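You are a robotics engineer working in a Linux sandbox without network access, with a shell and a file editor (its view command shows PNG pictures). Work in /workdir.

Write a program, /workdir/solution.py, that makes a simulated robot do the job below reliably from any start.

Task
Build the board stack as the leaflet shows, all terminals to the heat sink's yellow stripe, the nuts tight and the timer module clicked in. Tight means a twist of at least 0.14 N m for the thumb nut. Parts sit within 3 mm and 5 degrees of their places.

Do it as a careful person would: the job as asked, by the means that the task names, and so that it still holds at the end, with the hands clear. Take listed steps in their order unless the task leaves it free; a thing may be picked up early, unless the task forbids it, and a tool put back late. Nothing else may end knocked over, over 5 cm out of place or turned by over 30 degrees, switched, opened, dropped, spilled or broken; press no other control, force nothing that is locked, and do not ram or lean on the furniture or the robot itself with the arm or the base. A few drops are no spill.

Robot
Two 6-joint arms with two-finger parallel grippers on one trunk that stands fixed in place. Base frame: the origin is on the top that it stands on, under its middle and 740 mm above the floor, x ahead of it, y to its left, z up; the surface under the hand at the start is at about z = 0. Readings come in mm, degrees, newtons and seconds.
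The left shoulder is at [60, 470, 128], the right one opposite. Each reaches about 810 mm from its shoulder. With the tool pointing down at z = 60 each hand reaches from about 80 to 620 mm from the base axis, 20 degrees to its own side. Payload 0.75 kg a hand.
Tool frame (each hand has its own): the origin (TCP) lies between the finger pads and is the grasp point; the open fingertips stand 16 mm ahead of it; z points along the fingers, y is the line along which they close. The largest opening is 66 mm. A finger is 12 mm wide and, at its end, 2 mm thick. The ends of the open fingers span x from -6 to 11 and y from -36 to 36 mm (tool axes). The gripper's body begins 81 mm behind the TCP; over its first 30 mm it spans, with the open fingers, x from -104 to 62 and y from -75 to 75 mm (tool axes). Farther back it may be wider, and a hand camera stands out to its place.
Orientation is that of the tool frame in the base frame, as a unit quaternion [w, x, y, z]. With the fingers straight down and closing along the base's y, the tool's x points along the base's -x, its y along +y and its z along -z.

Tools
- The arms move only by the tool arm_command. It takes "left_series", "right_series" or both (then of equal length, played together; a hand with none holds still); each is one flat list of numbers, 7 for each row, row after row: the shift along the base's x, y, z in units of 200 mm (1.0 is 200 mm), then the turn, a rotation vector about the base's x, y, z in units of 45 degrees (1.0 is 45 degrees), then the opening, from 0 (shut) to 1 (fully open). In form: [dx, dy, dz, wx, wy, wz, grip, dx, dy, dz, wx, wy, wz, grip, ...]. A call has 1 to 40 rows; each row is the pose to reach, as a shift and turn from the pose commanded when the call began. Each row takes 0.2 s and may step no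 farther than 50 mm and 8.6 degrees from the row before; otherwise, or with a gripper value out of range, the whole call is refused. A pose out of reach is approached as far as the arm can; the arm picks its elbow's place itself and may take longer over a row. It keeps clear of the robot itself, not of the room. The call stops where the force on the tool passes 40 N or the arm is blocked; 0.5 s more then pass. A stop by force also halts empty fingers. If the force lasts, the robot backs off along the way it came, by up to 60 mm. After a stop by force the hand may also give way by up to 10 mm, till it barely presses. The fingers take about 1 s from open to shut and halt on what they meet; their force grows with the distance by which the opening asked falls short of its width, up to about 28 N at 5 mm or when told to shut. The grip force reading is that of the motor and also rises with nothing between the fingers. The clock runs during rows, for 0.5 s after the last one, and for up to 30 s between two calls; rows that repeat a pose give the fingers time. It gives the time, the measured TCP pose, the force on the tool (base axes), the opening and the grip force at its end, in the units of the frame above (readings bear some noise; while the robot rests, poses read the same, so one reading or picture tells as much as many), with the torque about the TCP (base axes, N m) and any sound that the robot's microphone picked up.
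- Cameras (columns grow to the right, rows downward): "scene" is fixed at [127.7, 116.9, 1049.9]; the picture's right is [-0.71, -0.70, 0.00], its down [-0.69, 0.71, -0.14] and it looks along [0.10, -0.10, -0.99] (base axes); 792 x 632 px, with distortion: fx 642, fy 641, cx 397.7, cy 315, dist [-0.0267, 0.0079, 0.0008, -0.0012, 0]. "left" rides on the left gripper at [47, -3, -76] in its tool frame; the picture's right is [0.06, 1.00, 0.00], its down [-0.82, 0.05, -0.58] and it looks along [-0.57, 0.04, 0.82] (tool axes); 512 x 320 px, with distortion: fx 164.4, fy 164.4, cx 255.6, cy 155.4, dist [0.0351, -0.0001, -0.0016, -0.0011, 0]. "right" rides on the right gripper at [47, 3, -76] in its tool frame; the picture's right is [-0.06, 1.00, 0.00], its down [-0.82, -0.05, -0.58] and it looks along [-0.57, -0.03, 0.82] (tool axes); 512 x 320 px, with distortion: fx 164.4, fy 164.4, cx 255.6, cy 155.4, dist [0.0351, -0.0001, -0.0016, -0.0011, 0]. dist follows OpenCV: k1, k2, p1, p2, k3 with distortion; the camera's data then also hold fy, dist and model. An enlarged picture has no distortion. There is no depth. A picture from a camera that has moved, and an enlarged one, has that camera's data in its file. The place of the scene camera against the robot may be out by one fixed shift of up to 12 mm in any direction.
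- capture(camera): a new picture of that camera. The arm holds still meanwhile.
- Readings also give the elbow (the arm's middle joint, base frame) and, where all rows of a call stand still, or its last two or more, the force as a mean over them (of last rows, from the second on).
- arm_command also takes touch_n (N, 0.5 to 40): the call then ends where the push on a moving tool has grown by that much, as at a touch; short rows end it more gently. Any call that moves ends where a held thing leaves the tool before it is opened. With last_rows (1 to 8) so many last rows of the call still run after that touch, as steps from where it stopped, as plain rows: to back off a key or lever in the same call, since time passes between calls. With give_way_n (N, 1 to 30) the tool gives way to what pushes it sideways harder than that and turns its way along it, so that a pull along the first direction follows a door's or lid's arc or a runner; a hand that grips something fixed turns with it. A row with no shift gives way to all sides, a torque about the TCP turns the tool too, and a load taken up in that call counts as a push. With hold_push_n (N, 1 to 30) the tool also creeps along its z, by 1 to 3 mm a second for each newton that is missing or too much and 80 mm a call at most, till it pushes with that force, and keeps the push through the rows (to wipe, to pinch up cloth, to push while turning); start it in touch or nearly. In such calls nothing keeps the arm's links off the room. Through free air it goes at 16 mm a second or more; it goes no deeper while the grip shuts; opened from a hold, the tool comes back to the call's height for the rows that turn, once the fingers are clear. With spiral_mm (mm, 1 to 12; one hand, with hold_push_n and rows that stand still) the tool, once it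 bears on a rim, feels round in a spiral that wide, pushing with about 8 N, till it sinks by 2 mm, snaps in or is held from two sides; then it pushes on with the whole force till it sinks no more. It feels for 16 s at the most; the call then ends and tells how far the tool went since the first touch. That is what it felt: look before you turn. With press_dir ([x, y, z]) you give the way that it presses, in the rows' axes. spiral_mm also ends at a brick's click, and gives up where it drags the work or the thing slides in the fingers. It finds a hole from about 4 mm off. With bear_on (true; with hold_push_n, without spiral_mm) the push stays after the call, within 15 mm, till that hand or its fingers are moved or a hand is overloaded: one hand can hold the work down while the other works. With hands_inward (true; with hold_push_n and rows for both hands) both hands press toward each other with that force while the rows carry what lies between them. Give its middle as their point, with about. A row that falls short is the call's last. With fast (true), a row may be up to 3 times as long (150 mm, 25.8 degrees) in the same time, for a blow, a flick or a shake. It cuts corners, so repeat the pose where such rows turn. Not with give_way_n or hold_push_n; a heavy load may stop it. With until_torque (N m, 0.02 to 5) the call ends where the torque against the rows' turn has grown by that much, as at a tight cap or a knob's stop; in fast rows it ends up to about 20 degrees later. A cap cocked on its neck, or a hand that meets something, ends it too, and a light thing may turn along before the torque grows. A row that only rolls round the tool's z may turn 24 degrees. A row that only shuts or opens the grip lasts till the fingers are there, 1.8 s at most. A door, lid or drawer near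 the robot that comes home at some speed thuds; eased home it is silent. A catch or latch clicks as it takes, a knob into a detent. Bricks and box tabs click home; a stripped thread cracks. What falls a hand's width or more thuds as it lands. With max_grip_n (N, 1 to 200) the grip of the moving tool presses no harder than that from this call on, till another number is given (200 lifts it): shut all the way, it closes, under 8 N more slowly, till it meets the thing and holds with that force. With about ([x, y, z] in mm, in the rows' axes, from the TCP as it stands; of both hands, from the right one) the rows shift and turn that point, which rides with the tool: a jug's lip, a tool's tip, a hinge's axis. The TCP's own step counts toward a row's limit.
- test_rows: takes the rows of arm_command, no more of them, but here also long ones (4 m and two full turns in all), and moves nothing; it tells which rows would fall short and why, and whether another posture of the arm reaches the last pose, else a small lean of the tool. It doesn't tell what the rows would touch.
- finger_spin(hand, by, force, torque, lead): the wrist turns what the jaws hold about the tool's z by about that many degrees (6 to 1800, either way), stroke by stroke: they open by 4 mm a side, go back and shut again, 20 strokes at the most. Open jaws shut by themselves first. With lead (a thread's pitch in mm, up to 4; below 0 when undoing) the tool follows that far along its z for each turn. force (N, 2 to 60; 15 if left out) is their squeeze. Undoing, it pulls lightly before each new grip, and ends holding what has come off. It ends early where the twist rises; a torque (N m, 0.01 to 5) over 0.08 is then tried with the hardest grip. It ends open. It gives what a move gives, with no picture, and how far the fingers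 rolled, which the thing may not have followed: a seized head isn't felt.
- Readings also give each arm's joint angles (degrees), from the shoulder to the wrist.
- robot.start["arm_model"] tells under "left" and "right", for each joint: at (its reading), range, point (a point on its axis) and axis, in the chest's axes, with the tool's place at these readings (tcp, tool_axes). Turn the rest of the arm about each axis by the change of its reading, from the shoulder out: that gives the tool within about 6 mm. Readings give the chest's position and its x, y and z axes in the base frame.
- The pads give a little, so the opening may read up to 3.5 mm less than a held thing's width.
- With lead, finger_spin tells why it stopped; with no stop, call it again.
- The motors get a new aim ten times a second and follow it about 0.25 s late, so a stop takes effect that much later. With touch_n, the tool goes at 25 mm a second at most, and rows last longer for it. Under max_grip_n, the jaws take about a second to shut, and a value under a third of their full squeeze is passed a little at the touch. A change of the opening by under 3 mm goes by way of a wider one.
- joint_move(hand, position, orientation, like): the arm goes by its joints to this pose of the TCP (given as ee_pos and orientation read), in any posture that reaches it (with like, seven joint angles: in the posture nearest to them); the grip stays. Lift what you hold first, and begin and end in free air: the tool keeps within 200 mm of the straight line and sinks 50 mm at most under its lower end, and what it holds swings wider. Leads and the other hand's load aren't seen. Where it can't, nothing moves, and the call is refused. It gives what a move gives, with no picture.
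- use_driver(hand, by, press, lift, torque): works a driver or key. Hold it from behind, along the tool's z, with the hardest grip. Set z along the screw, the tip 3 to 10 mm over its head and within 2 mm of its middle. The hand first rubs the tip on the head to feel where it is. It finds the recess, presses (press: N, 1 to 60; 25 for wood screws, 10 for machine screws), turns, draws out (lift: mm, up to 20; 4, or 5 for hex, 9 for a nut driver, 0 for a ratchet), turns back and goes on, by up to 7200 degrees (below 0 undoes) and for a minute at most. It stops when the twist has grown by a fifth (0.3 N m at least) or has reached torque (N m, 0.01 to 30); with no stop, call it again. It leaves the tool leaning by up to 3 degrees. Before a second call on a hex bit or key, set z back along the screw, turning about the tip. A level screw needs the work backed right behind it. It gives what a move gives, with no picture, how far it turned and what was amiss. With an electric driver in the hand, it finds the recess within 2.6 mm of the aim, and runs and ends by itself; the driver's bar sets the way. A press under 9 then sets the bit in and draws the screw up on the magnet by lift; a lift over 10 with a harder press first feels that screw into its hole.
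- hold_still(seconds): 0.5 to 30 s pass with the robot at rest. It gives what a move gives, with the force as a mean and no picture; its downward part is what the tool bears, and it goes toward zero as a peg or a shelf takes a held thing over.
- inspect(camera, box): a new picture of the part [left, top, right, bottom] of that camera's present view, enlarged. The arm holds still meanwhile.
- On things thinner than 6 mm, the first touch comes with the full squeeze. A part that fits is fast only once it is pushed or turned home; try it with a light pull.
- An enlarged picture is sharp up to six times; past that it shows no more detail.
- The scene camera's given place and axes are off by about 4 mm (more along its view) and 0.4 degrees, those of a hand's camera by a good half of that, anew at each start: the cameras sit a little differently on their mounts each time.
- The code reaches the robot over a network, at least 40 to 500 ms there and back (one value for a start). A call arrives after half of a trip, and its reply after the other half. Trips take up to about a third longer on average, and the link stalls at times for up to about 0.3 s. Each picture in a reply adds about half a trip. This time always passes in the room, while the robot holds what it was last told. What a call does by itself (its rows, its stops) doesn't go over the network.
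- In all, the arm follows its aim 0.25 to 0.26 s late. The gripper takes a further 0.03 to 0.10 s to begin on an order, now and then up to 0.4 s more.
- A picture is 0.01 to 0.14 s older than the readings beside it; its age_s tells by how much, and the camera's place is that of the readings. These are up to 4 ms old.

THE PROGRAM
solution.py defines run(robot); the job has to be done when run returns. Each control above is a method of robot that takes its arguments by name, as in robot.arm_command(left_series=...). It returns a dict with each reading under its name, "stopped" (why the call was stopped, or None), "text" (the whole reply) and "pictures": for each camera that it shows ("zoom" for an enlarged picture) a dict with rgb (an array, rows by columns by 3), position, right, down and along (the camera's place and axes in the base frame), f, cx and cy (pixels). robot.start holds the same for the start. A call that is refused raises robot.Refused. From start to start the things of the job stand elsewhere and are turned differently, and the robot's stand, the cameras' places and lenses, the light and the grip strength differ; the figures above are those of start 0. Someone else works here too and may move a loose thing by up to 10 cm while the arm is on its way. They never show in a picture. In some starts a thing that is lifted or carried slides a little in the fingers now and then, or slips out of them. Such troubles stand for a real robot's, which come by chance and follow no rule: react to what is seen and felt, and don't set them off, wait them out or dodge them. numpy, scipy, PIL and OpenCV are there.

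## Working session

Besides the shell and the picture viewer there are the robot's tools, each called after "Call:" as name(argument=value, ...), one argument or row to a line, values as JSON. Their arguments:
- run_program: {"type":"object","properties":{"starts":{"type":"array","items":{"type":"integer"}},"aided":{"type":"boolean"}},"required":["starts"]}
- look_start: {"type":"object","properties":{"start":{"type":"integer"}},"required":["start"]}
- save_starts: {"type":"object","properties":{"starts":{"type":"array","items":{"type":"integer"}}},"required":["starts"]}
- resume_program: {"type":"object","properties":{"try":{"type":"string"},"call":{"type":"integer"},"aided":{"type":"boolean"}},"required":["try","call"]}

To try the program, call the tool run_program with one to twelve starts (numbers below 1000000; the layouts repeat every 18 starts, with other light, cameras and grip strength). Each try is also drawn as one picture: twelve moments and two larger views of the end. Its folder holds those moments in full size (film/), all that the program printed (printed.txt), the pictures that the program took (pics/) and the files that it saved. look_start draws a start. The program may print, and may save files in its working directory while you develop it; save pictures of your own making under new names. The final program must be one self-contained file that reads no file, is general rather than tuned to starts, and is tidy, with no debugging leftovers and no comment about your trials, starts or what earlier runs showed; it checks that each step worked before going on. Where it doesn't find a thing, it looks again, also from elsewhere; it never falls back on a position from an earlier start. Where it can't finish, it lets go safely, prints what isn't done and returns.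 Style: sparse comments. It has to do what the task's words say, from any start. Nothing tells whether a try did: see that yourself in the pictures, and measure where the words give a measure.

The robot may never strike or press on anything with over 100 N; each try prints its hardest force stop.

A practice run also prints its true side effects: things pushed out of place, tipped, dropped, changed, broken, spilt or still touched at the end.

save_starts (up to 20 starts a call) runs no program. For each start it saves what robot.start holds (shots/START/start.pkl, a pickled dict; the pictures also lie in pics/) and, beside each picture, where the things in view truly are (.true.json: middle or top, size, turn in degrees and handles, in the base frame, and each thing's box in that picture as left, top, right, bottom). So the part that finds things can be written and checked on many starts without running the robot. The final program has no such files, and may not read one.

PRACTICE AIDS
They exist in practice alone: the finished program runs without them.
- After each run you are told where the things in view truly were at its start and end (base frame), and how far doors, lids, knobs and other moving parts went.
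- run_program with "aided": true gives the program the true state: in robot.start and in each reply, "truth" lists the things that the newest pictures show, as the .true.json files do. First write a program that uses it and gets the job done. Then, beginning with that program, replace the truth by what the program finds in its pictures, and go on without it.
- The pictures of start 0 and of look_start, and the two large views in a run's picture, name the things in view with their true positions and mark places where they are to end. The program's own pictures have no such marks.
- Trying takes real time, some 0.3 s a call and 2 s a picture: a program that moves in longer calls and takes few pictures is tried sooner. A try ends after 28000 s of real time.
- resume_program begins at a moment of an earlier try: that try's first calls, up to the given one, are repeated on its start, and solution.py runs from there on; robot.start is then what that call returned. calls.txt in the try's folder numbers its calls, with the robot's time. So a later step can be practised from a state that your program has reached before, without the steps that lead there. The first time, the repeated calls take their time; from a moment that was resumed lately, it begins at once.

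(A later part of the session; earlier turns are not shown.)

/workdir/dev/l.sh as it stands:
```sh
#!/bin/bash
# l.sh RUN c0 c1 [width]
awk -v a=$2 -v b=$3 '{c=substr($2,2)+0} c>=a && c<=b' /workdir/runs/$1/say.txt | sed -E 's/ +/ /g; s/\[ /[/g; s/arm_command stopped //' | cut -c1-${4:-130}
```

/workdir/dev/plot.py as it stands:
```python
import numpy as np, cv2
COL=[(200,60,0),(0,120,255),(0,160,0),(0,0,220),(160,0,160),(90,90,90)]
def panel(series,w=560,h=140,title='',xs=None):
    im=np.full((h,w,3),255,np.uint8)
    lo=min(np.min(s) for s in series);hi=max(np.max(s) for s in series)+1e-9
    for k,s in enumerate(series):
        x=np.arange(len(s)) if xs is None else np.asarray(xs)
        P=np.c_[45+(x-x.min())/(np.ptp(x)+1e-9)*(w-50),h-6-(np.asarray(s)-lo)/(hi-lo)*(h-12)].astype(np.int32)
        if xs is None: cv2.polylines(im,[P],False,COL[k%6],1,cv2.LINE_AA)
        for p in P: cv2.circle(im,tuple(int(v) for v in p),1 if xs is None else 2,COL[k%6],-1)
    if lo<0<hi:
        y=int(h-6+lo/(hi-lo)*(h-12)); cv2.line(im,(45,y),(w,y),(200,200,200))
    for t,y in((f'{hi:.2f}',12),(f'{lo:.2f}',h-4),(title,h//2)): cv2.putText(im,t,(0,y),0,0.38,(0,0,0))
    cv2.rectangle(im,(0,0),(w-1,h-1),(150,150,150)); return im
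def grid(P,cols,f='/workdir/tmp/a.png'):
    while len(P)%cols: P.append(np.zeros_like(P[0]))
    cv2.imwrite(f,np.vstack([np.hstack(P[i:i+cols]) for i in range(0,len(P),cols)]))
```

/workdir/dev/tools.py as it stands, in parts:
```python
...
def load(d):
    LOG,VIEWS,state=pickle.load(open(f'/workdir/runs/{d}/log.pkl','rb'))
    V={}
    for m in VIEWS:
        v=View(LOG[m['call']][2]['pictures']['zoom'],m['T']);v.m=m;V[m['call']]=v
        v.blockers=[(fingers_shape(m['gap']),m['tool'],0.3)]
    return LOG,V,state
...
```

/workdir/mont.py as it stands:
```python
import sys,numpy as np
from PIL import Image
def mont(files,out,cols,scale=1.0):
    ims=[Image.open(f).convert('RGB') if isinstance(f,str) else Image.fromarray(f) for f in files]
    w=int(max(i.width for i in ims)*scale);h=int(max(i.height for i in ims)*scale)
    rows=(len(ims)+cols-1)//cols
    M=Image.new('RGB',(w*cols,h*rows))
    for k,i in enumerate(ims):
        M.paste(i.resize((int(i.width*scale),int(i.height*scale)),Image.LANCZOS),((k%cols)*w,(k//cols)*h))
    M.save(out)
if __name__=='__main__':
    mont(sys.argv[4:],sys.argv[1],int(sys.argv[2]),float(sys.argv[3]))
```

View /workdir/tmp/a.png

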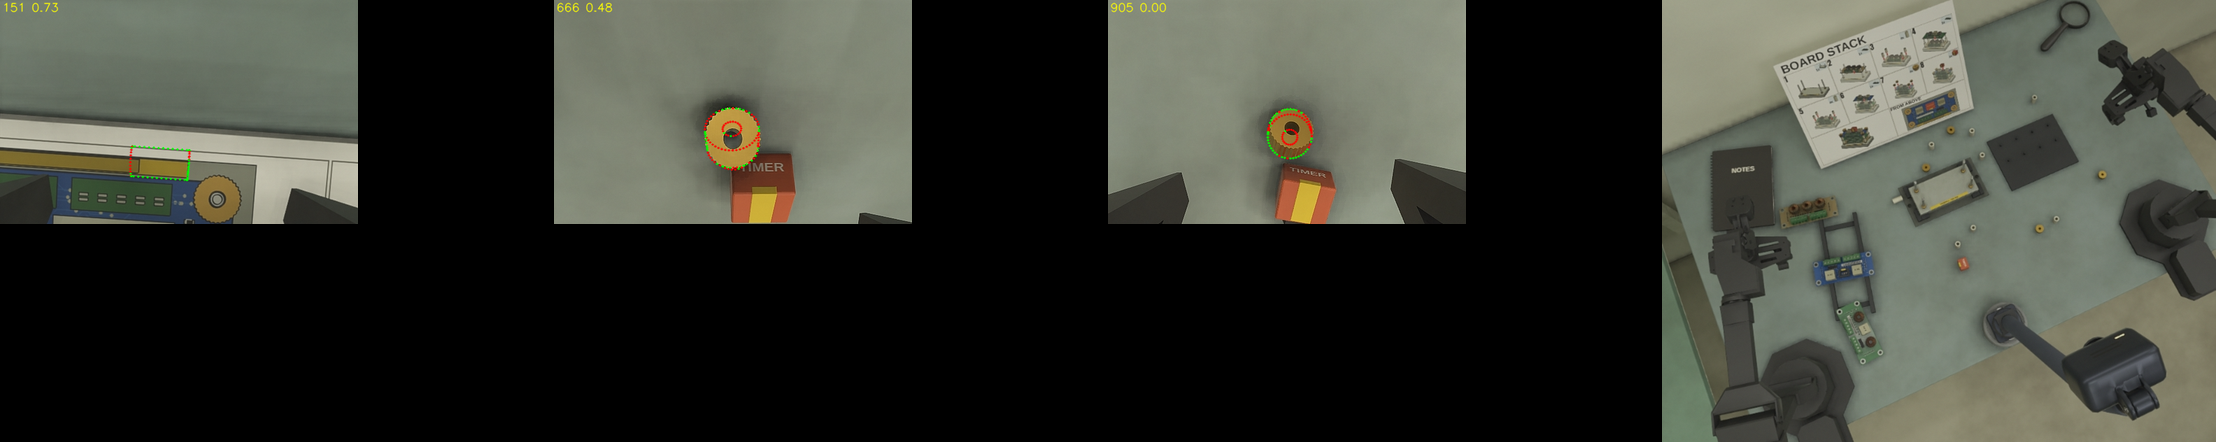

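```bash
cd /workdir; dev/l.sh 022_start9 655 663 100 | grep -E "move|settle|held|grip"; python3 - <<'EOF'
import sys; sys.path.insert(0,'/workdir/dev')
from tools import *
LOG,VV,st=pickle.load(open('runs/022_start9/log.pkl','rb'));last=None
for i,l in enumerate(LOG[:700]):
    for t in l[2].get('truth',[]):
        if t['name'][:3]=='tim' and t['centre']!=last or t['name'][:3]=='tim' and i>560: last=t['centre'];print(i,last,t['tilt'],end='; ')
print()
for c,h in ((661,'right'),(662,'left')):
    prev=next(l[2] for l in LOG[c-1::-1] if h+'_ee_pos' in l[2])
    rows=np.array(LOG[c][1][h+'_series']).reshape(-1,7)*[200,200,200,45,45,45,66]
    print((rows[:,:3]+prev[h+'_ee_pos']).astype(int).tolist(),rows[-1,3:6],LOG[c][2]['t']-prev['t'],prev[h+'_joint angles'],LOG[c][2][h+'_joint angles'])
EOF
```

```text
1026.6 c655 move right [180. -23. 52.] [-0.16 3.49 2.01 0.54 -0.23 0.26]
1026.6 c656 held [-0.19 0. 15.15] tilt 0.26 0.98/93 0.96/91 0.99/94
1029.4 c657 settle [0.7 2.1 5.6 0.7 -0.2 -0. ] elbow 78
1032.2 c659 grip 32.40 -> 32.70 0.20
1036.1 c661 move right [305. -418. 210.] [0.38 0.89 0.19 0.13 0.03 0.27]
1038.7 c662 move left [181. -24. 77.] [-2.01 -0.29 -1.85 -0.12 -0.02 0.22]
0 [169.0, 25.0, 14.0] 0; 264 [168.0, -1.0, 11.0] 90; 561 [168.0, -1.0, 11.0] 90; 562 [168.0, -1.0, 11.0] 90; 563 [168.0, -1.0, 11.0] 90; 564 [168.0, -1.0, 11.0] 90; 565 [168.0, -1.0, 11.0] 90; 566 [168.0, -1.0, 11.0] 90; 567 [168.0, -1.0, 11.0] 90; 568 [168.0, -1.0, 11.0] 90; 569 [168.0, -1.0, 11.0] 90; 570 [168.0, -1.0, 11.0] 90; 571 [168.0, -1.0, 11.0] 90; 572 [168.0, -1.0, 11.0] 90; 573 [168.0, -1.0, 11.0] 90; 574 [168.0, -1.0, 11.0] 90; 575 [168.0, -1.0, 11.0] 90; 576 [168.0, -1.0, 11.0] 90; 577 [168.0, -1.0, 11.0] 90; 578 [168.0, -1.0, 11.0] 90; 579 [168.0, -1.0, 11.0] 90; 580 [168.0, -1.0,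 11.0] 90; 581 [168.0, -1.0, 11.0] 90; 582 [168.0, -1.0, 11.0] 90; 583 [168.0, -1.0, 11.0] 90; 584 [168.0, -1.0, 11.0] 90; 585 [168.0, -1.0, 11.0] 90; 586 [168.0, -1.0, 11.0] 90; 587 [168.0, -1.0, 11.0] 90; 588 [168.0, -1.0, 11.0] 90; 589 [168.0, -1.0, 11.0] 90; 590 [168.0, -1.0, 11.0] 90; 591 [168.0, -1.0, 11.0] 90; 592 [168.0, -1.0, 11.0] 90; 593 [168.0, -1.0, 11.0] 90; 594 [168.0, -1.0, 11.0] 90; 595 [168.0, -1.0, 11.0] 90; 596 [168.0, -1.0, 11.0] 90; 597 [168.0, -1.0, 11.0] 90; 598 [168.0, -1.0, 11.0] 90; 599 [168.0, -1.0, 11.0] 90; 600 [168.0, -1.0, 11.0] 90; 601 [168.0, -1.0, 11.0] 90; 602 [168.0, -1.0, 11.0] 90; 603 [168.0, -1.0, 11.0] 90; 604 [168.0, -1.0, 11.0] 90; 605 [168.0, -1.0, 11.0] 90; 606 [168.0, -1.0, 11.0] 90; 607 [168.0, -1.0, 11.0] 90; 608 [168.0, -1.0, 11.0] 90; 609 [168.0, -1.0, 11.0] 90; 610 [168.0, -1.0, 11.0] 90; 611 [168.0, -1.0, 11.0] 90; 612 [168.0, -1.0, 11.0] 90; 613 [168.0, -1.0, 11.0] 90; 614 [168.0, -1.0, 11.0] 90; 615 [168.0, -1.0, 11.0] 90; 616 [168.0, -1.0, 11.0] 90; 617 [168.0, -1.0, 11.0] 90; 618 [168.0, -1.0, 11.0] 90; 619 [168.0, -1.0, 11.0] 90; 620 [168.0, -1.0, 11.0] 90; 621 [168.0, -1.0, 11.0] 90; 622 [168.0, -1.0, 11.0] 90; 623 [168.0, -1.0, 11.0] 90; 624 [168.0, -1.0, 11.0] 90; 625 [168.0, -1.0, 11.0] 90; 626 [168.0, -1.0, 11.0] 90; 627 [168.0, -1.0, 11.0] 90; 628 [168.0, -1.0, 11.0] 90; 629 [168.0, -1.0, 11.0] 90; 630 [168.0, -1.0, 11.0] 90; 631 [168.0, -1.0, 11.0] 90; 632 [168.0, -1.0, 11.0] 90; 633 [168.0, -1.0, 11.0] 90; 634 [168.0, -1.0, 11.0] 90; 635 [168.0, -1.0, 11.0] 90; 636 [168.0, -1.0, 11.0] 90; 637 [168.0, -1.0, 11.0] 90; 638 [168.0, -1.0, 11.0] 90; 639 [168.0, -1.0, 11.0] 90; 640 [168.0, -1.0, 11.0] 90; 641 [168.0, -1.0, 11.0] 90; 642 [168.0, -1.0, 11.0] 90; 643 [168.0, -1.0, 11.0] 90; 644 [168.0, -1.0, 11.0] 90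; 645 [168.0, -1.0, 11.0] 90; 646 [168.0, -1.0, 11.0] 90; 647 [168.0, -1.0, 11.0] 90; 648 [168.0, -1.0, 11.0] 90; 649 [168.0, -1.0, 11.0] 90; 650 [168.0, -1.0, 11.0] 90; 651 [168.0, -1.0, 11.0] 90; 652 [168.0, -1.0, 11.0] 90; 653 [168.0, -1.0, 11.0] 90; 654 [168.0, -1.0, 11.0] 90; 655 [168.0, -1.0, 11.0] 90; 656 [168.0, -1.0, 11.0] 90; 657 [167.0, 1.0, 11.0] 90; 658 [167.0, 6.0, 11.0] 90; 659 [167.0, 6.0, 11.0] 90; 660 [167.0, 6.0, 11.0] 90; 661 [167.0, 6.0, 11.0] 90; 662 [167.0, 6.0, 11.0] 90; 663 [167.0, 6.0, 11.0] 90; 664 [167.0, 6.0, 11.0] 90; 665 [167.0, 6.0, 11.0] 90; 666 [167.0, 6.0, 11.0] 90; 667 [167.0, 6.0, 11.0] 90; 668 [167.0, 6.0, 11.0] 90; 669 [167.0, 6.0, 11.0] 90; 670 [167.0, 6.0, 11.0] 90; 671 [167.0, 6.0, 11.0] 90; 672 [167.0, 6.0, 11.0] 90; 673 [167.0, 6.0, 11.0] 90; 674 [167.0, 6.0, 11.0] 90; 675 [167.0, 6.0, 11.0] 90; 676 [167.0, 6.0, 11.0] 90; 677 [167.0, 6.0, 11.0] 90; 678 [167.0, 6.0, 11.0] 90; 679 [167.0, 6.0, 11.0] 90; 680 [167.0, 6.0, 11.0] 90; 681 [167.0, 6.0, 11.0] 90; 682 [167.0, 6.0, 11.0] 90; 683 [167.0, 6.0, 11.0] 90; 684 [167.0, 6.0, 11.0] 90; 685 [167.0, 6.0, 11.0] 90; 686 [167.0, 6.0, 11.0] 90; 687 [167.0, 6.0, 11.0] 90; 688 [167.0, 6.0, 11.0] 90; 689 [167.0, 6.0, 11.0] 90; 690 [167.0, 6.0, 11.0] 90; 691 [167.0, 6.0, 11.0] 90; 692 [167.0, 6.0, 11.0] 90; 693 [167.0, 6.0, 11.0] 90; 694 [167.0, 6.0, 11.0] 90; 695 [167.0, 6.0, 11.0] 90; 696 [167.0, 6.0, 11.0] 90; 697 [167.0, 6.0, 11.0] 90; 698 [167.0, 6.0, 11.0] 90; 699 [167.0, 6.0, 11.0] 90; 
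[[173, -32, 40], [182, -60, 51], [196, -105, 67], [213, -163, 88], [233, -225, 112], [253, -287, 136], [273, -341, 161], [289, -385, 182], [298, -413, 193], [301, -423, 195]] [ -0.18   0.5  -63.09] 2.699999999999818 [76.3, 26.1, 0.0, 87.7, 0.3, 64.8, 0.9] [12.2, -22.8, 0.0, 116.0, 0.5, 84.2, -0.3]
[[300, 401, 214], [292, 370, 199], [277, 321, 184], [259, 259, 167], [239, 191, 146], [219, 123, 125], [201, 63, 107], [188, 15, 93], [179, -15, 84], [176, -26, 80]] [  0.83   1.01 -63.56] 2.6000000000001364 [10.8, -21.0, 0.0, 113.6, 2.7, 87.3, -2.8] [75.7, 33.8, 0.0, 69.0, 2.9, 78.1, -1.3]
```

```bash
cd /workdir && wc -l src/*.py dev/*.py && cat src/10_math.py src/25_parts.py src/40_kin.py src/45_arm.py
```

```text
   109 src/10_math.py
    98 src/20_shape.py
   194 src/25_parts.py
   144 src/30_view.py
   255 src/35_spot.py
    42 src/40_kin.py
   211 src/45_arm.py
   214 src/50_world.py
   521 src/60_job.py
    52 dev/base.py
    12 dev/digest.py
     9 dev/ed.py
    20 dev/exp1.py
    70 dev/exp2.py
    43 dev/exp3.py
   110 dev/hooks.py
    44 dev/lint.py
    34 dev/mkresume.py
    17 dev/plot.py
    10 dev/show.py
    65 dev/tools.py
     9 dev/world.py
  2283 total
"""Builds the board stack: three boards, eight spacers, four thumb nuts and the timer module.

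Lengths are in mm. A pose is a 4x4 matrix. Parts are located by fitting their edges in the
hand cameras' pictures; the same fits calibrate the arms as the job goes on.
"""
import contextlib
import functools
import itertools

import cv2
import numpy as np
from scipy.spatial import ConvexHull
from scipy.spatial.transform import Rotation

HANDS = ("left", "right")
SIDE = {"left": 1, "right": -1}
OTHER = {"left": "right", "right": "left"}
EX, EY, EZ = np.eye(3)
norm = np.linalg.norm


class Trouble(Exception):
    """A step did not work; it may at another try."""


class Mistake(Trouble):
    """A part is not where it was thought to be."""


class Slip(Trouble):
    """A part has left the fingers."""


class Lost(Exception):
    """The job cannot go on."""


# ---------------------------------------------------------------- geometry

def unit(v):
    v = np.asarray(v, float)
    return v / (norm(v, axis=-1, keepdims=True) + 1e-12)


def rot(v):
    return cv2.Rodrigues(np.asarray(v, float))[0]


def rotvec(R):
    return Rotation.from_matrix(R).as_rotvec()


def turn(axis, degrees):
    return rot(np.asarray(axis) * np.radians(degrees))


def swing(a, b):
    """The least rotation that takes direction a to direction b."""
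    c = np.cross(a, b)
    return rot(unit(c) * np.arctan2(norm(c), np.dot(a, b)))


def angle(a, b):
    return np.degrees(np.arccos(np.clip(unit(a) @ unit(b), -1, 1)))


def heading(v):
    return np.degrees(np.arctan2(v[1], v[0]))


def wrap(degrees):
    return (degrees + 180) % 360 - 180


def pose(p=(0, 0, 0), R=np.eye(3)):
    T = np.eye(4)
    T[:3, :3], T[:3, 3] = R, p
    return T


def inv(T):
    return pose(-T[:3, :3].T @ T[:3, 3], T[:3, :3].T)


def apply(T, X):
    return np.asarray(X, float) @ T[:3, :3].T + T[:3, 3]


def shifted(T, d):
    return pose(T[:3, 3] + d, T[:3, :3])


def nudged(T, x):
    return pose(T[:3, 3] + x[:3], rot(x[3:]) @ T[:3, :3])


def offset(A, B):
    """The shift and turn x for which nudged(B, x) is A."""
    return np.r_[A[:3, 3] - B[:3, 3], rotvec(A[:3, :3] @ B[:3, :3].T)]


def around(p, reach):
    """The corners of a box that reaches so far from p."""
    return np.asarray(p) + np.array(list(itertools.product((-1, 1), repeat=3))) * reach


DOWN = np.diag([-1.0, 1.0, -1.0])


# The heat sink's frame lies on the table, x along it, the yellow stripe towards -y. A board's
# frame lies in its upper face, the terminals towards -y. Small parts have theirs in the middle.
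STUDS = [(-63, 22), (-63, -22), (63, 22), (63, -22)]
SINK_TOP, STANDOFF_TOP, STUD_TOP = 23.5, 32.0, 94.0
PCB, SPACER_LENGTH, PITCH, TIGHT = 2.2, 24.0, 1.0, 0.14
FITTINGS_X, SOCKET_Y, SOCKET_TOP = (-32, 0, 32), 12.0, 7.0
FINGERTIP, FULL_OPENING = np.array([3.5, 0.0, 16.0]), 66.0
STROKE, LOOSE_GRIP, LIGHT_GRIP, FIRM_GRIP = 90, 26.0, 17.5, 13.0
TIMER_SEAT = pose((0, SOCKET_Y, SOCKET_TOP + 8))
LEAFLET_LEAN = 31.5
BENCH_HALF = (600, 385)


def sink_shape():
    s = Shape()
    s.box(0, 0, 0, 3, 200, 110)
    s.rect(0, 0, 0.3, 200, 110, 24, 14, -1)
    s.rect(0, 0, 3, 200, 110, 24, 14, -1, far_only=True)
    s.box(0, 0, 3, SINK_TOP, 155.7, 73.5)
    s.rect(0, 0, SINK_TOP, 155.7, 73.5, 24, 12, 1)
    s.rect(0, -33.3, SINK_TOP, 99.7, 6.5, 16, 3)
    for x, y in STUDS:
        s.box(np.sign(x) * 74, np.sign(y) * 33, 3, 12, 28, 28)
        s.cylinder(x, y, SINK_TOP, STANDOFF_TOP, 5.5)
        s.cylinder(x, y, STANDOFF_TOP, STUD_TOP - 1, 2.8, 20)
    return s


def board_shape(fittings):
    s = Shape()
    s.box(0, 0, -PCB, 0, 140, 58)
    s.rect(0, 0, 0, 140, 58, 22, 10, far_only=True)
    s.rect(0, 0, -PCB, 140, 58, 22, 10)
    s.rect(-21, -8.5, 0, 50.3, 5.7, 10, 2, 1)
    s.rect(25, -7.7, 1, 22, 7.5, 5, 2, -1)
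    for x, y in STUDS:
        s.ring(x, y, 0, 6.05, 14, 1)
        s.ring(x, y, 0, 3.45, 10)
    for x in (-23.5, 23.5):
        s.box(x, -20.3, 0, 11.7, 41.2, 12.6)
        s.rect(x, -20.3, 11.7, 41.2, 12.6, 8, 3)
    for x, fitting in zip(FITTINGS_X, fittings):
        if fitting == "coil":
            s.cylinder(x, 12, 0, 15, 13)
        elif fitting == "relay":
            s.box(x, 12, 0, 15.7, 21.9, 21.9)
            s.rect(x, 12, 15.7, 21.9, 21.9, 5, 5, 1)
        else:
            s.box(x, SOCKET_Y, 0, SOCKET_TOP, 25, 19)
            s.rect(x, SOCKET_Y, SOCKET_TOP, 25, 19, 6, 5)
            s.rect(x, 4, SOCKET_TOP, 10.2, 2.9, 5, 2, 1)
    return s


def spacer_shape():
    s = Shape()
    s.cylinder(0, 0, -12, 12, 6.16, 12)
    for z in (-12, 12):
        s.ring(0, 0, z, 6.17, 28)
        s.ring(0, 0, z, 4.15, 16, -1)
    return s


def nut_shape():
    s = Shape(slack=0.9)
    s.cylinder(0, 0, -1.7, 7, 9.65, 6)
    s.cylinder(0, 0, -7, -1.7, 6, 3)
    for z, r, n, tone in ((7, 9.65, 47, 0), (-1.7, 9.65, 47, 0), (-7, 6, 28, 0), (7, 3.3, 22, 0), (-7, 3.3, 22, 0)):
        s.ring(0, 0, z, r, n, tone)
    return s


def timer_shape():
    s = Shape(slack=0.7)
    s.box(0, 0, -7.7, 13.7, 25.8, 20.8, 7)
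    s.rect(0, 0, 13.7, 25.8, 20.8, 12, 10)
    s.rect(0, 0, -7.7, 25.8, 20.8, 12, 10)
    s.rect(0, -8.95, 14.2, 10.2, 3.7, 8, 4)
    for x in (-5.1, 5.1):
        s.line((x, -10.8, -4), (x, -10.8, 14), (x, 0, 0), 6)
    s.box(0, 0, -14, -8, 17, 10)
    return s


def stud_tip_shape():
    s = Shape()
    s.cylinder(0, 0, -6.5, -1, 2.95, 8)
    s.ring(0, 0, -1, 2.95, 12)
    s.ring(0, 0, 0, 2.05, 30)
    return s


def fingertips_shape(gap):
    s = Shape()
    for side in (-1, 1):
        tip = FINGERTIP + side * (gap / 2 - 0.13) * EY
        near, far, inward = tip + 4.86 * EX, tip - 4.86 * EX, -side * EY
        s.line(far, near, inward, 12, -1)
        s.line(near + side * 2.23 * EY, near + (3.9, side * 11.26, -20), EZ, 14, -1)
        s.line(far, far + (-7.16, side * 1.98, -20), inward, 14, -1)
    return s


def finger_section(back):
    """A finger's middle and half width in x, and its inner and outer face, so far back from its tip."""
    return FINGERTIP[0] - 0.08 * back, min(4.9 + 0.28 * back, 24), 0.1 * back, min(2.1 + 0.45 * back, 27)


def fingers_shape(gap):
    s = Shape()
    sections = [(16 - back, *finger_section(back)) for back in (0, 55, 80)]
    for side in (-1, 1):
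        corners = [(x + dx, side * (gap / 2 + y), z) for z, x, half, *faces in sections for dx in (-half, half) for y in faces]
        s.wedges.append(np.unique(ConvexHull(corners).equations.round(4), axis=0))
    s.box(0, 0, -110, -70, 60, 150)
    return s


@functools.cache
def gripper_balls(gap):
    """Rows of x, y, z and radius that cover the gripper."""
    balls = [(53, 0, -79, 15), (35, 0, -84, 9), (-50, 0, -135, 16)]
    for back in (1.2, 3.5, 6.5, 10, 15, 21, 28, 36, 45, 55, 66):
        x, half, inner, outer = finger_section(back)
        r = (outer - inner) / 2
        for side, across in itertools.product((-1, 1), (-1, 0, 1)):
            balls.append((x + across * (half - 0.7 * r), side * (gap / 2 + inner + r), 16 - back, r))
    balls += [(x, y, -97, 18) for x in (-10, 12) for y in range(-63, 64, 18)]
    balls += [(x, y, z, 21) for x, z in ((-80, -135), (-97, -124)) for y in (-10, 10)]
    balls += [(0, 0, z, 38) for z in (-135, -170, -205)]
    return np.array(balls, float)


def leaflet_shape():
    """The sheet, in a frame at the middle of its foot with z up the page."""
    s = Shape()
    s.box(5, 0, 0, 300, 10, 424)
    return s


def wall_shape():
    """The wall behind the bench, to whose middle the heat sink's nest is screwed."""
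    s = Shape()
    s.box(0, BENCH_HALF[1] + 200, 0, 1000, 2000, 400)
    return s


class Kind:
    """A sort of part: its box from low to high, the point where the pads take it, its widths
    along x and y at that point, and the room that the open fingers leave round it."""

    def __init__(self, name, shape, low, high, grip, widths, room, fittings=()):
        self.name, self.shape, self.widths, self.room, self.fittings = name, shape, widths, room, fittings
        self.grip, self.foot, self.top = np.array(grip, float), -low[2], high[2]
        self.is_board, self.is_round = bool(fittings), widths[0] == widths[1]
        self.spins = range(0, 360, 15 if self.is_round else 180 if self.is_board else 90)
        grid = np.array(list(itertools.product(*(np.linspace(a, b, 2 + int((b - a) / 12))
                                                 for a, b in zip(low, high)))))
        if self.is_round:
            grid = np.array([turn(EZ, a) @ (high[0], 0, z) for a in range(0, 360, 30) for z in (low[2], high[2])])
        self.hull, self.radius = grid, norm(grid, axis=1).max()

    def width(self, direction):
        return self.widths[int(abs(direction[1]) > abs(direction[0]))]


def board_kind(name, fittings, far_face, height):
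    return Kind(name, board_shape(fittings), (-70, -29, -PCB), (70, 29, 16),
                (0, (far_face - 26.6) / 2, height), (140, far_face + 26.6), 18, fittings)


SINK, STUD_TIP, LEAFLET, WALL = sink_shape(), stud_tip_shape(), leaflet_shape(), wall_shape()
TAN = board_kind("tan board", ("coil", "coil", "coil"), 25, 9.0)
GREEN = board_kind("green board", ("coil", "relay", "coil"), 23, 9.0)
BLUE = board_kind("blue board", ("relay", "socket", "relay"), 21.5, 7.0)
SPACER = Kind("spacer", spacer_shape(), (-6, -6, -12), (6, 6, 12), (0, 0, 4), (12, 12), 16)
NUT = Kind("thumb nut", nut_shape(), (-10, -10, -7), (10, 10, 7), (0, 0, 4), (20, 20), 14)
TIMER = Kind("timer module", timer_shape(), (-13, -10.5, -14), (13, 10.5, 14), (0, 0, 5), (26, 21), 20)


class Part:
    def __init__(self, kind, T):
        self.kind, self.T, self.home, self.fitted, self.failures = kind, T, T, False, 0

    @property
    def p(self):
        return self.T[:3, 3]

    def hides(self, p, view):
        """Whether the part is on the view's line of sight through p."""
        eye, beyond = apply(inv(self.T), [view.T[:3, 3], view.at_height(view.project(p), -5)])
        return self.kind.shape.hides(beyond[None], eye, 3)[0]


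# ---------------------------------------------------------------- arms

class Chain:
    """An arm's kinematics. Its angles: azimuth, shoulder, elbow, forearm roll, wrist, tool roll."""

    def __init__(self, start, hand):
        model, moving = start["arm_model"][hand], [0, 1, 3, 4, 5, 6]
        chest = pose(start["chest position"], np.array(start["chest axes"]).T)
        point = apply(chest, model["point"])[moving]
        axis = np.array(model["axis"])[moving] @ chest[:3, :3].T
        tool = chest @ pose(model["tcp"], Rotation.from_matrix(np.array(model["tool_axes"]).T).as_matrix())
        self.shoulder = point[1]
        self.length = norm([point[2] - point[1], point[4] - point[2], tool[:3, 3] - point[4]], axis=1)
        q = self.angles(tool)
        side = np.cross(EZ, point[4] - point[1])
        sign = np.sign((axis * [EZ, side, side, point[4] - point[2], side, tool[:3, 2]]).sum(1))
        room = np.radians(np.array(model["range"]) - np.array(model["at"])[:, None])[moving]
        self.limits = np.sort(q[:, None] + sign[:, None] * room)

    def angles(self, T):
        a, b, c = self.length
        w = T[:3, 3] - c * T[:3, 2] - self.shoulder
        elbow = np.arccos(np.clip((w @ w - a * a - b * b) / (2 * a * b), -1, 1))
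        azimuth = np.arctan2(w[1], w[0])
        lift = np.arctan2(norm(w[:2]), w[2]) - np.arctan2(b * np.sin(elbow), a + b * np.cos(elbow))
        W = (rot(EZ * azimuth) @ rot(EY * (lift + elbow))).T @ T[:3, :3]
        return np.array([azimuth, lift, elbow, np.arctan2(W[1, 2], W[0, 2]),
                         np.arccos(np.clip(W[2, 2], -1, 1)), np.arctan2(W[2, 1], -W[2, 0])])

    def links(self, q):
        """The elbow, the wrist and the tool's pose."""
        base = rot(EZ * q[0])
        elbow = self.shoulder + (base @ rot(EY * q[1]))[:, 2] * self.length[0]
        R = base @ rot(EY * (q[1] + q[2]))
        wrist = elbow + R[:, 2] * self.length[1]
        R = R @ rot(EZ * q[3]) @ rot(EY * q[4]) @ rot(EZ * q[5])
        return elbow, wrist, pose(wrist + R[:, 2] * self.length[2], R)

    def tool(self, q):
        return self.links(q)[2]


class Calibration:
    """Where the tool truly is at given joint readings: an offset at each joint, one at the
    arm's stand and one at the tool, learnt from sightings of the heat sink."""

    SPREAD = np.r_[np.radians([1, 0.5, 0.5, 3, 3, 2]), 14, 14, 3, np.radians([0.5] * 3), 1, 1, 2, np.radians([0.5] * 3)]
    NOISE = np.r_[[0.3] * 3, np.radians([0.1] * 3)]

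    def __init__(self, chain):
        self.chain, self.x, self.sightings = chain, np.zeros(18), []
        self.stand, self.tip = self.ends(self.x)

    def ends(self, x):
        return nudged(pose(self.chain.shoulder), x[6:12]) @ pose(-self.chain.shoulder), nudged(pose(), x[12:])

    def tool(self, q, x=None):
        stand, tip = (self.stand, self.tip) if x is None else self.ends(x)
        return stand @ self.chain.tool(q + (self.x if x is None else x)[:6]) @ tip

    def angles(self, T):
        return self.chain.angles(inv(self.stand) @ T @ inv(self.tip)) - self.x[:6]

    def learn(self, q, fit, sink):
        believed = self.tool(q)
        lever = np.eye(6)
        lever[:3, 3:] = np.cross(np.eye(3), believed[:3, 3] - fit.T[:3, 3]).T
        weight = np.linalg.inv(lever @ np.linalg.solve(fit.info, lever.T) + np.diag(self.NOISE ** 2))
        slope = np.array([offset(self.tool(q, self.x + d), believed) for d in np.diag(self.SPREAD) / 100]).T * 100
        self.sightings.append((q, sink @ inv(fit.T) @ believed, slope, weight))
        for step in range(3):
            A, b = np.eye(18), -self.x / self.SPREAD
            for at, T, J, W in self.sightings:
                miss = offset(T, self.tool(at))
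                W = W / (1 + miss @ W @ miss / 40 * (step > 0))
                A, b = A + J.T @ W @ J, b + J.T @ W @ miss
            self.x = self.x + np.linalg.solve(A, b) * self.SPREAD
            self.stand, self.tip = self.ends(self.x)


class Arm:
    """One arm with its camera. Poses are true ones; the joints' sag and friction are allowed for."""

    FRICTION = np.radians([0.22, 1.2, 0.6, 0.25, 0.35, 0.3])
    SHAKE = np.outer(np.linspace(2.0, 0.6, 8) * (-1) ** np.arange(1, 9), FRICTION * [1, 1, -1, 1, 1, 1])

    def __init__(self, robot, hand):
        self.robot, self.hand = robot, hand
        self.chain = Chain(robot.start, hand)
        self.model = Calibration(self.chain)
        self.opening, self.held, self.table, self.sounds = FULL_OPENING, None, None, []
        self.note(robot.start)
        self.sent = self.command(self.q)
        self.stated_mount = self.mount = inv(self.chain.tool(self.q)) @ camera_pose(robot.start["pictures"][hand])
        self.lens = straightened(robot.start["pictures"][hand])
        self.slack, self.unsure = 0.75 * self.FRICTION, 0.6

    @property
    def T(self):
        return self.model.tool(self.q)

    def note(self, reply):
        w, x, y, z = reply[self.hand + "_orientation"]
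        self.q = self.chain.angles(pose(reply[self.hand + "_ee_pos"], Rotation.from_quat([x, y, z, w]).as_matrix()))
        self.gap, self.torque, self.reply = reply[self.hand + "_finger_gap"], reply[self.hand + "_ft_torque"][2], reply
        self.sounds.append(reply.get("heard"))

    def strain(self, T):
        """How awkward the pose is for the arm; infinite out of reach."""
        q = self.model.angles(T)
        room = np.degrees(np.minimum(q - self.chain.limits[:, 0], self.chain.limits[:, 1] - q))
        _, _, elbow, twist, wrist, _ = np.degrees(q)
        if room.min() < 4 or room[5] < 12 or elbow < 22 or wrist < 15 or abs(twist) > 100:
            return np.inf
        return (max(58 - elbow, 0) / 12) ** 2 + (max(40 - wrist, 0) / 12) ** 2 + (twist / 70) ** 2

    def within_reach(self, T):
        """T, drawn towards the shoulder where the arm would be stretched."""
        inward = unit((self.chain.shoulder - T[:3, 3]) * (1, 1, 0))
        for _ in range(60):
            if self.model.angles(T)[2] < np.radians(32):
                T = shifted(T, 4 * inward)
        return T

    def command(self, q):
        """The pose to ask for, so that the arm sags to these angles."""
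        upper, fore = np.sin([q[1], q[1] + q[2]]) * (1.27 if self.held and self.held.kind.is_board else 1)
        return self.chain.tool(q - np.radians([0, 0.37 * upper + 0.85 * fore, 0.55 * fore, 0, 0, 0]))

    def play(self, qs, opening=None, **options):
        """Sends the joint angles as rows; tells why the call stopped, if it did."""
        openings = np.broadcast_to(self.opening if opening is None else opening, len(qs))
        rows, last = [], np.zeros(6)
        for q, gap in zip(qs, openings):
            x = offset(self.command(q), self.sent)
            if norm(x[3:] - last[3:]) > np.pi:
                x[3:] -= 2 * np.pi * unit(x[3:])
            parts = max(norm(x[:3] - last[:3]) / 49, norm(x[3:] - last[3:]) / 0.148) / (3 if options.get("fast") else 1)
            rows += [np.r_[row, gap] for row in np.linspace(last, x, int(parts) + 2)[1:]]
            last = x
        return self.send(rows, **options)

    def send(self, rows, **options):
        series = np.array(rows) / [*[200] * 3, *[np.pi / 4] * 3, FULL_OPENING]
        self.note(self.robot.arm_command(**{self.hand + "_series": series.ravel().tolist()}, **options))
        self.opening = rows[-1][6]
        self.sent = nudged(self.sent, rows[-1][:6])
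        if self.reply["stopped"] or "hold_push_n" in options:
            self.sent, self.unsure = self.command(self.q), 1.5
        if self.held and (self.gap < min(self.held.kind.widths) - 6 or "left the tool" in str(self.reply["stopped"])):
            part, self.held = self.held, None
            raise Slip(f"the {part.kind.name} slipped out of the fingers")
        return self.reply["stopped"]

    def anchor(self, expected):
        """Corrects the pose believed to be commanded, as the joints rest off the expected angles."""
        trust = self.unsure / (1 + self.unsure)
        self.sent = self.chain.tool(self.chain.angles(self.sent) + trust * (self.q - expected))
        self.unsure = trust + 0.015

    def leading(self, qs):
        """The angles moved ahead, each joint's way, by the play that friction gives it."""
        steps = np.diff([self.q, *qs], axis=0)
        lead, out = np.zeros(6), []
        for q, step in zip(qs, steps):
            lead = np.clip(lead + step / np.radians(0.06), -1, 1)
            out.append(q + lead * self.slack)
        return out

    def line(self, goal, step):
        x = offset(goal, self.T)
        n = int(max(norm(x[:3]), 200 * norm(x[3:])) / step) + 1
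        return [self.model.angles(nudged(self.T, x * k)) for k in np.linspace(0, 1, min(n, 30) + 1)[1:]]

    def glide(self, goal, step=15, opening=None, **options):
        """Goes straight to goal, by step mm a row."""
        qs = self.leading(self.line(goal, step))
        return self.play([*qs, qs[-1]], opening, **options)

    def descend(self, goal):
        """Glides down through free air from a settled pose, and learns the joints' play from where it ends."""
        q = self.model.angles(goal)
        way = np.sign(q - self.q) * (np.abs(q - self.q) > np.radians(0.4))
        self.glide(goal, 8)
        self.slack = np.clip(self.slack - 0.2 * way * (self.q - q), 0.3 * self.FRICTION, 1.3 * self.FRICTION)

    def settle(self, goal, miss=lambda: 0, tries=4):
        """Shakes the friction out of the joints till the tool rests at goal, with miss() under 1."""
        q = self.model.angles(goal)
        for _ in range(tries):
            if self.play([*self.line(goal, 30)[:-1], *(q + self.SHAKE), q]):
                raise Trouble("the arm was stopped: " + self.reply["stopped"])
            self.anchor(q)
            if miss() < 1:
                break

    def miss(self, goal, within, axes=None):
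        """How far the tool is from goal, as a share of what is allowed along each of its axes."""
        return norm(offset(self.T, goal)[:3] @ (goal[:3, :3] if axes is None else axes) / within)

    def reach(self, goal, within):
        """Settles at goal unless the tool is near enough; tells the miss."""
        if self.miss(goal, within) > 1:
            self.settle(goal, lambda: self.miss(goal, within))
        return self.miss(goal, within)

    def line_up(self, goal, within):
        """Settles at goal before a descent, which will not mend a miss across the arm's plane."""
        self.settle(goal, lambda: self.miss(goal, (4, within, 10), rot(EZ * self.q[0])))

    def grip(self, opening):
        self.send([np.r_[np.zeros(6), opening]])

    def roll(self, plan, **options):
        """Rolls the tool about its own axis, by rows of angle and opening."""
        return self.send([np.r_[0, 0, 0, self.sent[:3, 2] * np.radians(a), opening] for a, opening in plan], **options)

    def seek(self, push, width):
        """Bears down and feels round for the way in, then pushes on till the part sinks no more."""
        self.roll([(0, self.opening)] * 5, hold_push_n=push, spiral_mm=width, press_dir=[0, 0, -1])

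    def spin(self, by):
        return self.roll([(a, self.opening) for a in np.linspace(0, by, int(abs(by) / 23) + 2)[1:]])

    def blockers(self):
        hidden = [(fingers_shape(self.gap), self.T, 0.3)]
        return hidden + ([(self.held.kind.shape, self.T @ self.held.T, 2)] if self.held else [])

    def look(self, points, blockers=()):
        """An enlarged view that takes in the points."""
        uv = View.pixels(self.lens, self.T @ self.mount, points)
        size = np.array(self.lens["rgb"].shape[1::-1])
        low, high = np.clip(uv.min(0), 0, size), np.clip(uv.max(0), 0, size)
        span = size * np.clip(((high - low) / size).max(), 1 / 6, 1)
        corner = np.clip((low + high - span) / 2, 0, size - span)
        reply = self.robot.inspect(camera=self.hand, box=[int(v) for v in (*corner, *(corner + span))])
        picture = reply["pictures"]["zoom"]
        self.sounds.append(reply.get("heard"))
        self.q = self.chain.angles(camera_pose(picture) @ inv(self.stated_mount))
        return View(picture, self.T @ self.mount, [*self.blockers(), *blockers])

    def find_fingers(self):
        """Corrects the camera's place on the hand by where it sees the fingertips."""
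        shape = fingertips_shape(self.gap)
        view = self.look(apply(self.T, around(FINGERTIP, (12, self.gap / 2 + 16, 8))))
        view.blockers = []
        starts = [view.slide(shape, shifted(self.T, d * view.T[:3, 2]), 7) for d in (0, -4, 4, -8, 8, -12, 12)]
        fit = max((Fit([view], shape, self.T, (8, 8, 8, 0.02, 0.02, 0.02), 2, T) for T in starts), key=lambda f: f.share)
        if fit.share > 0.65:
            self.mount = inv(fit.T) @ view.T
        return fit.share > 0.65
```

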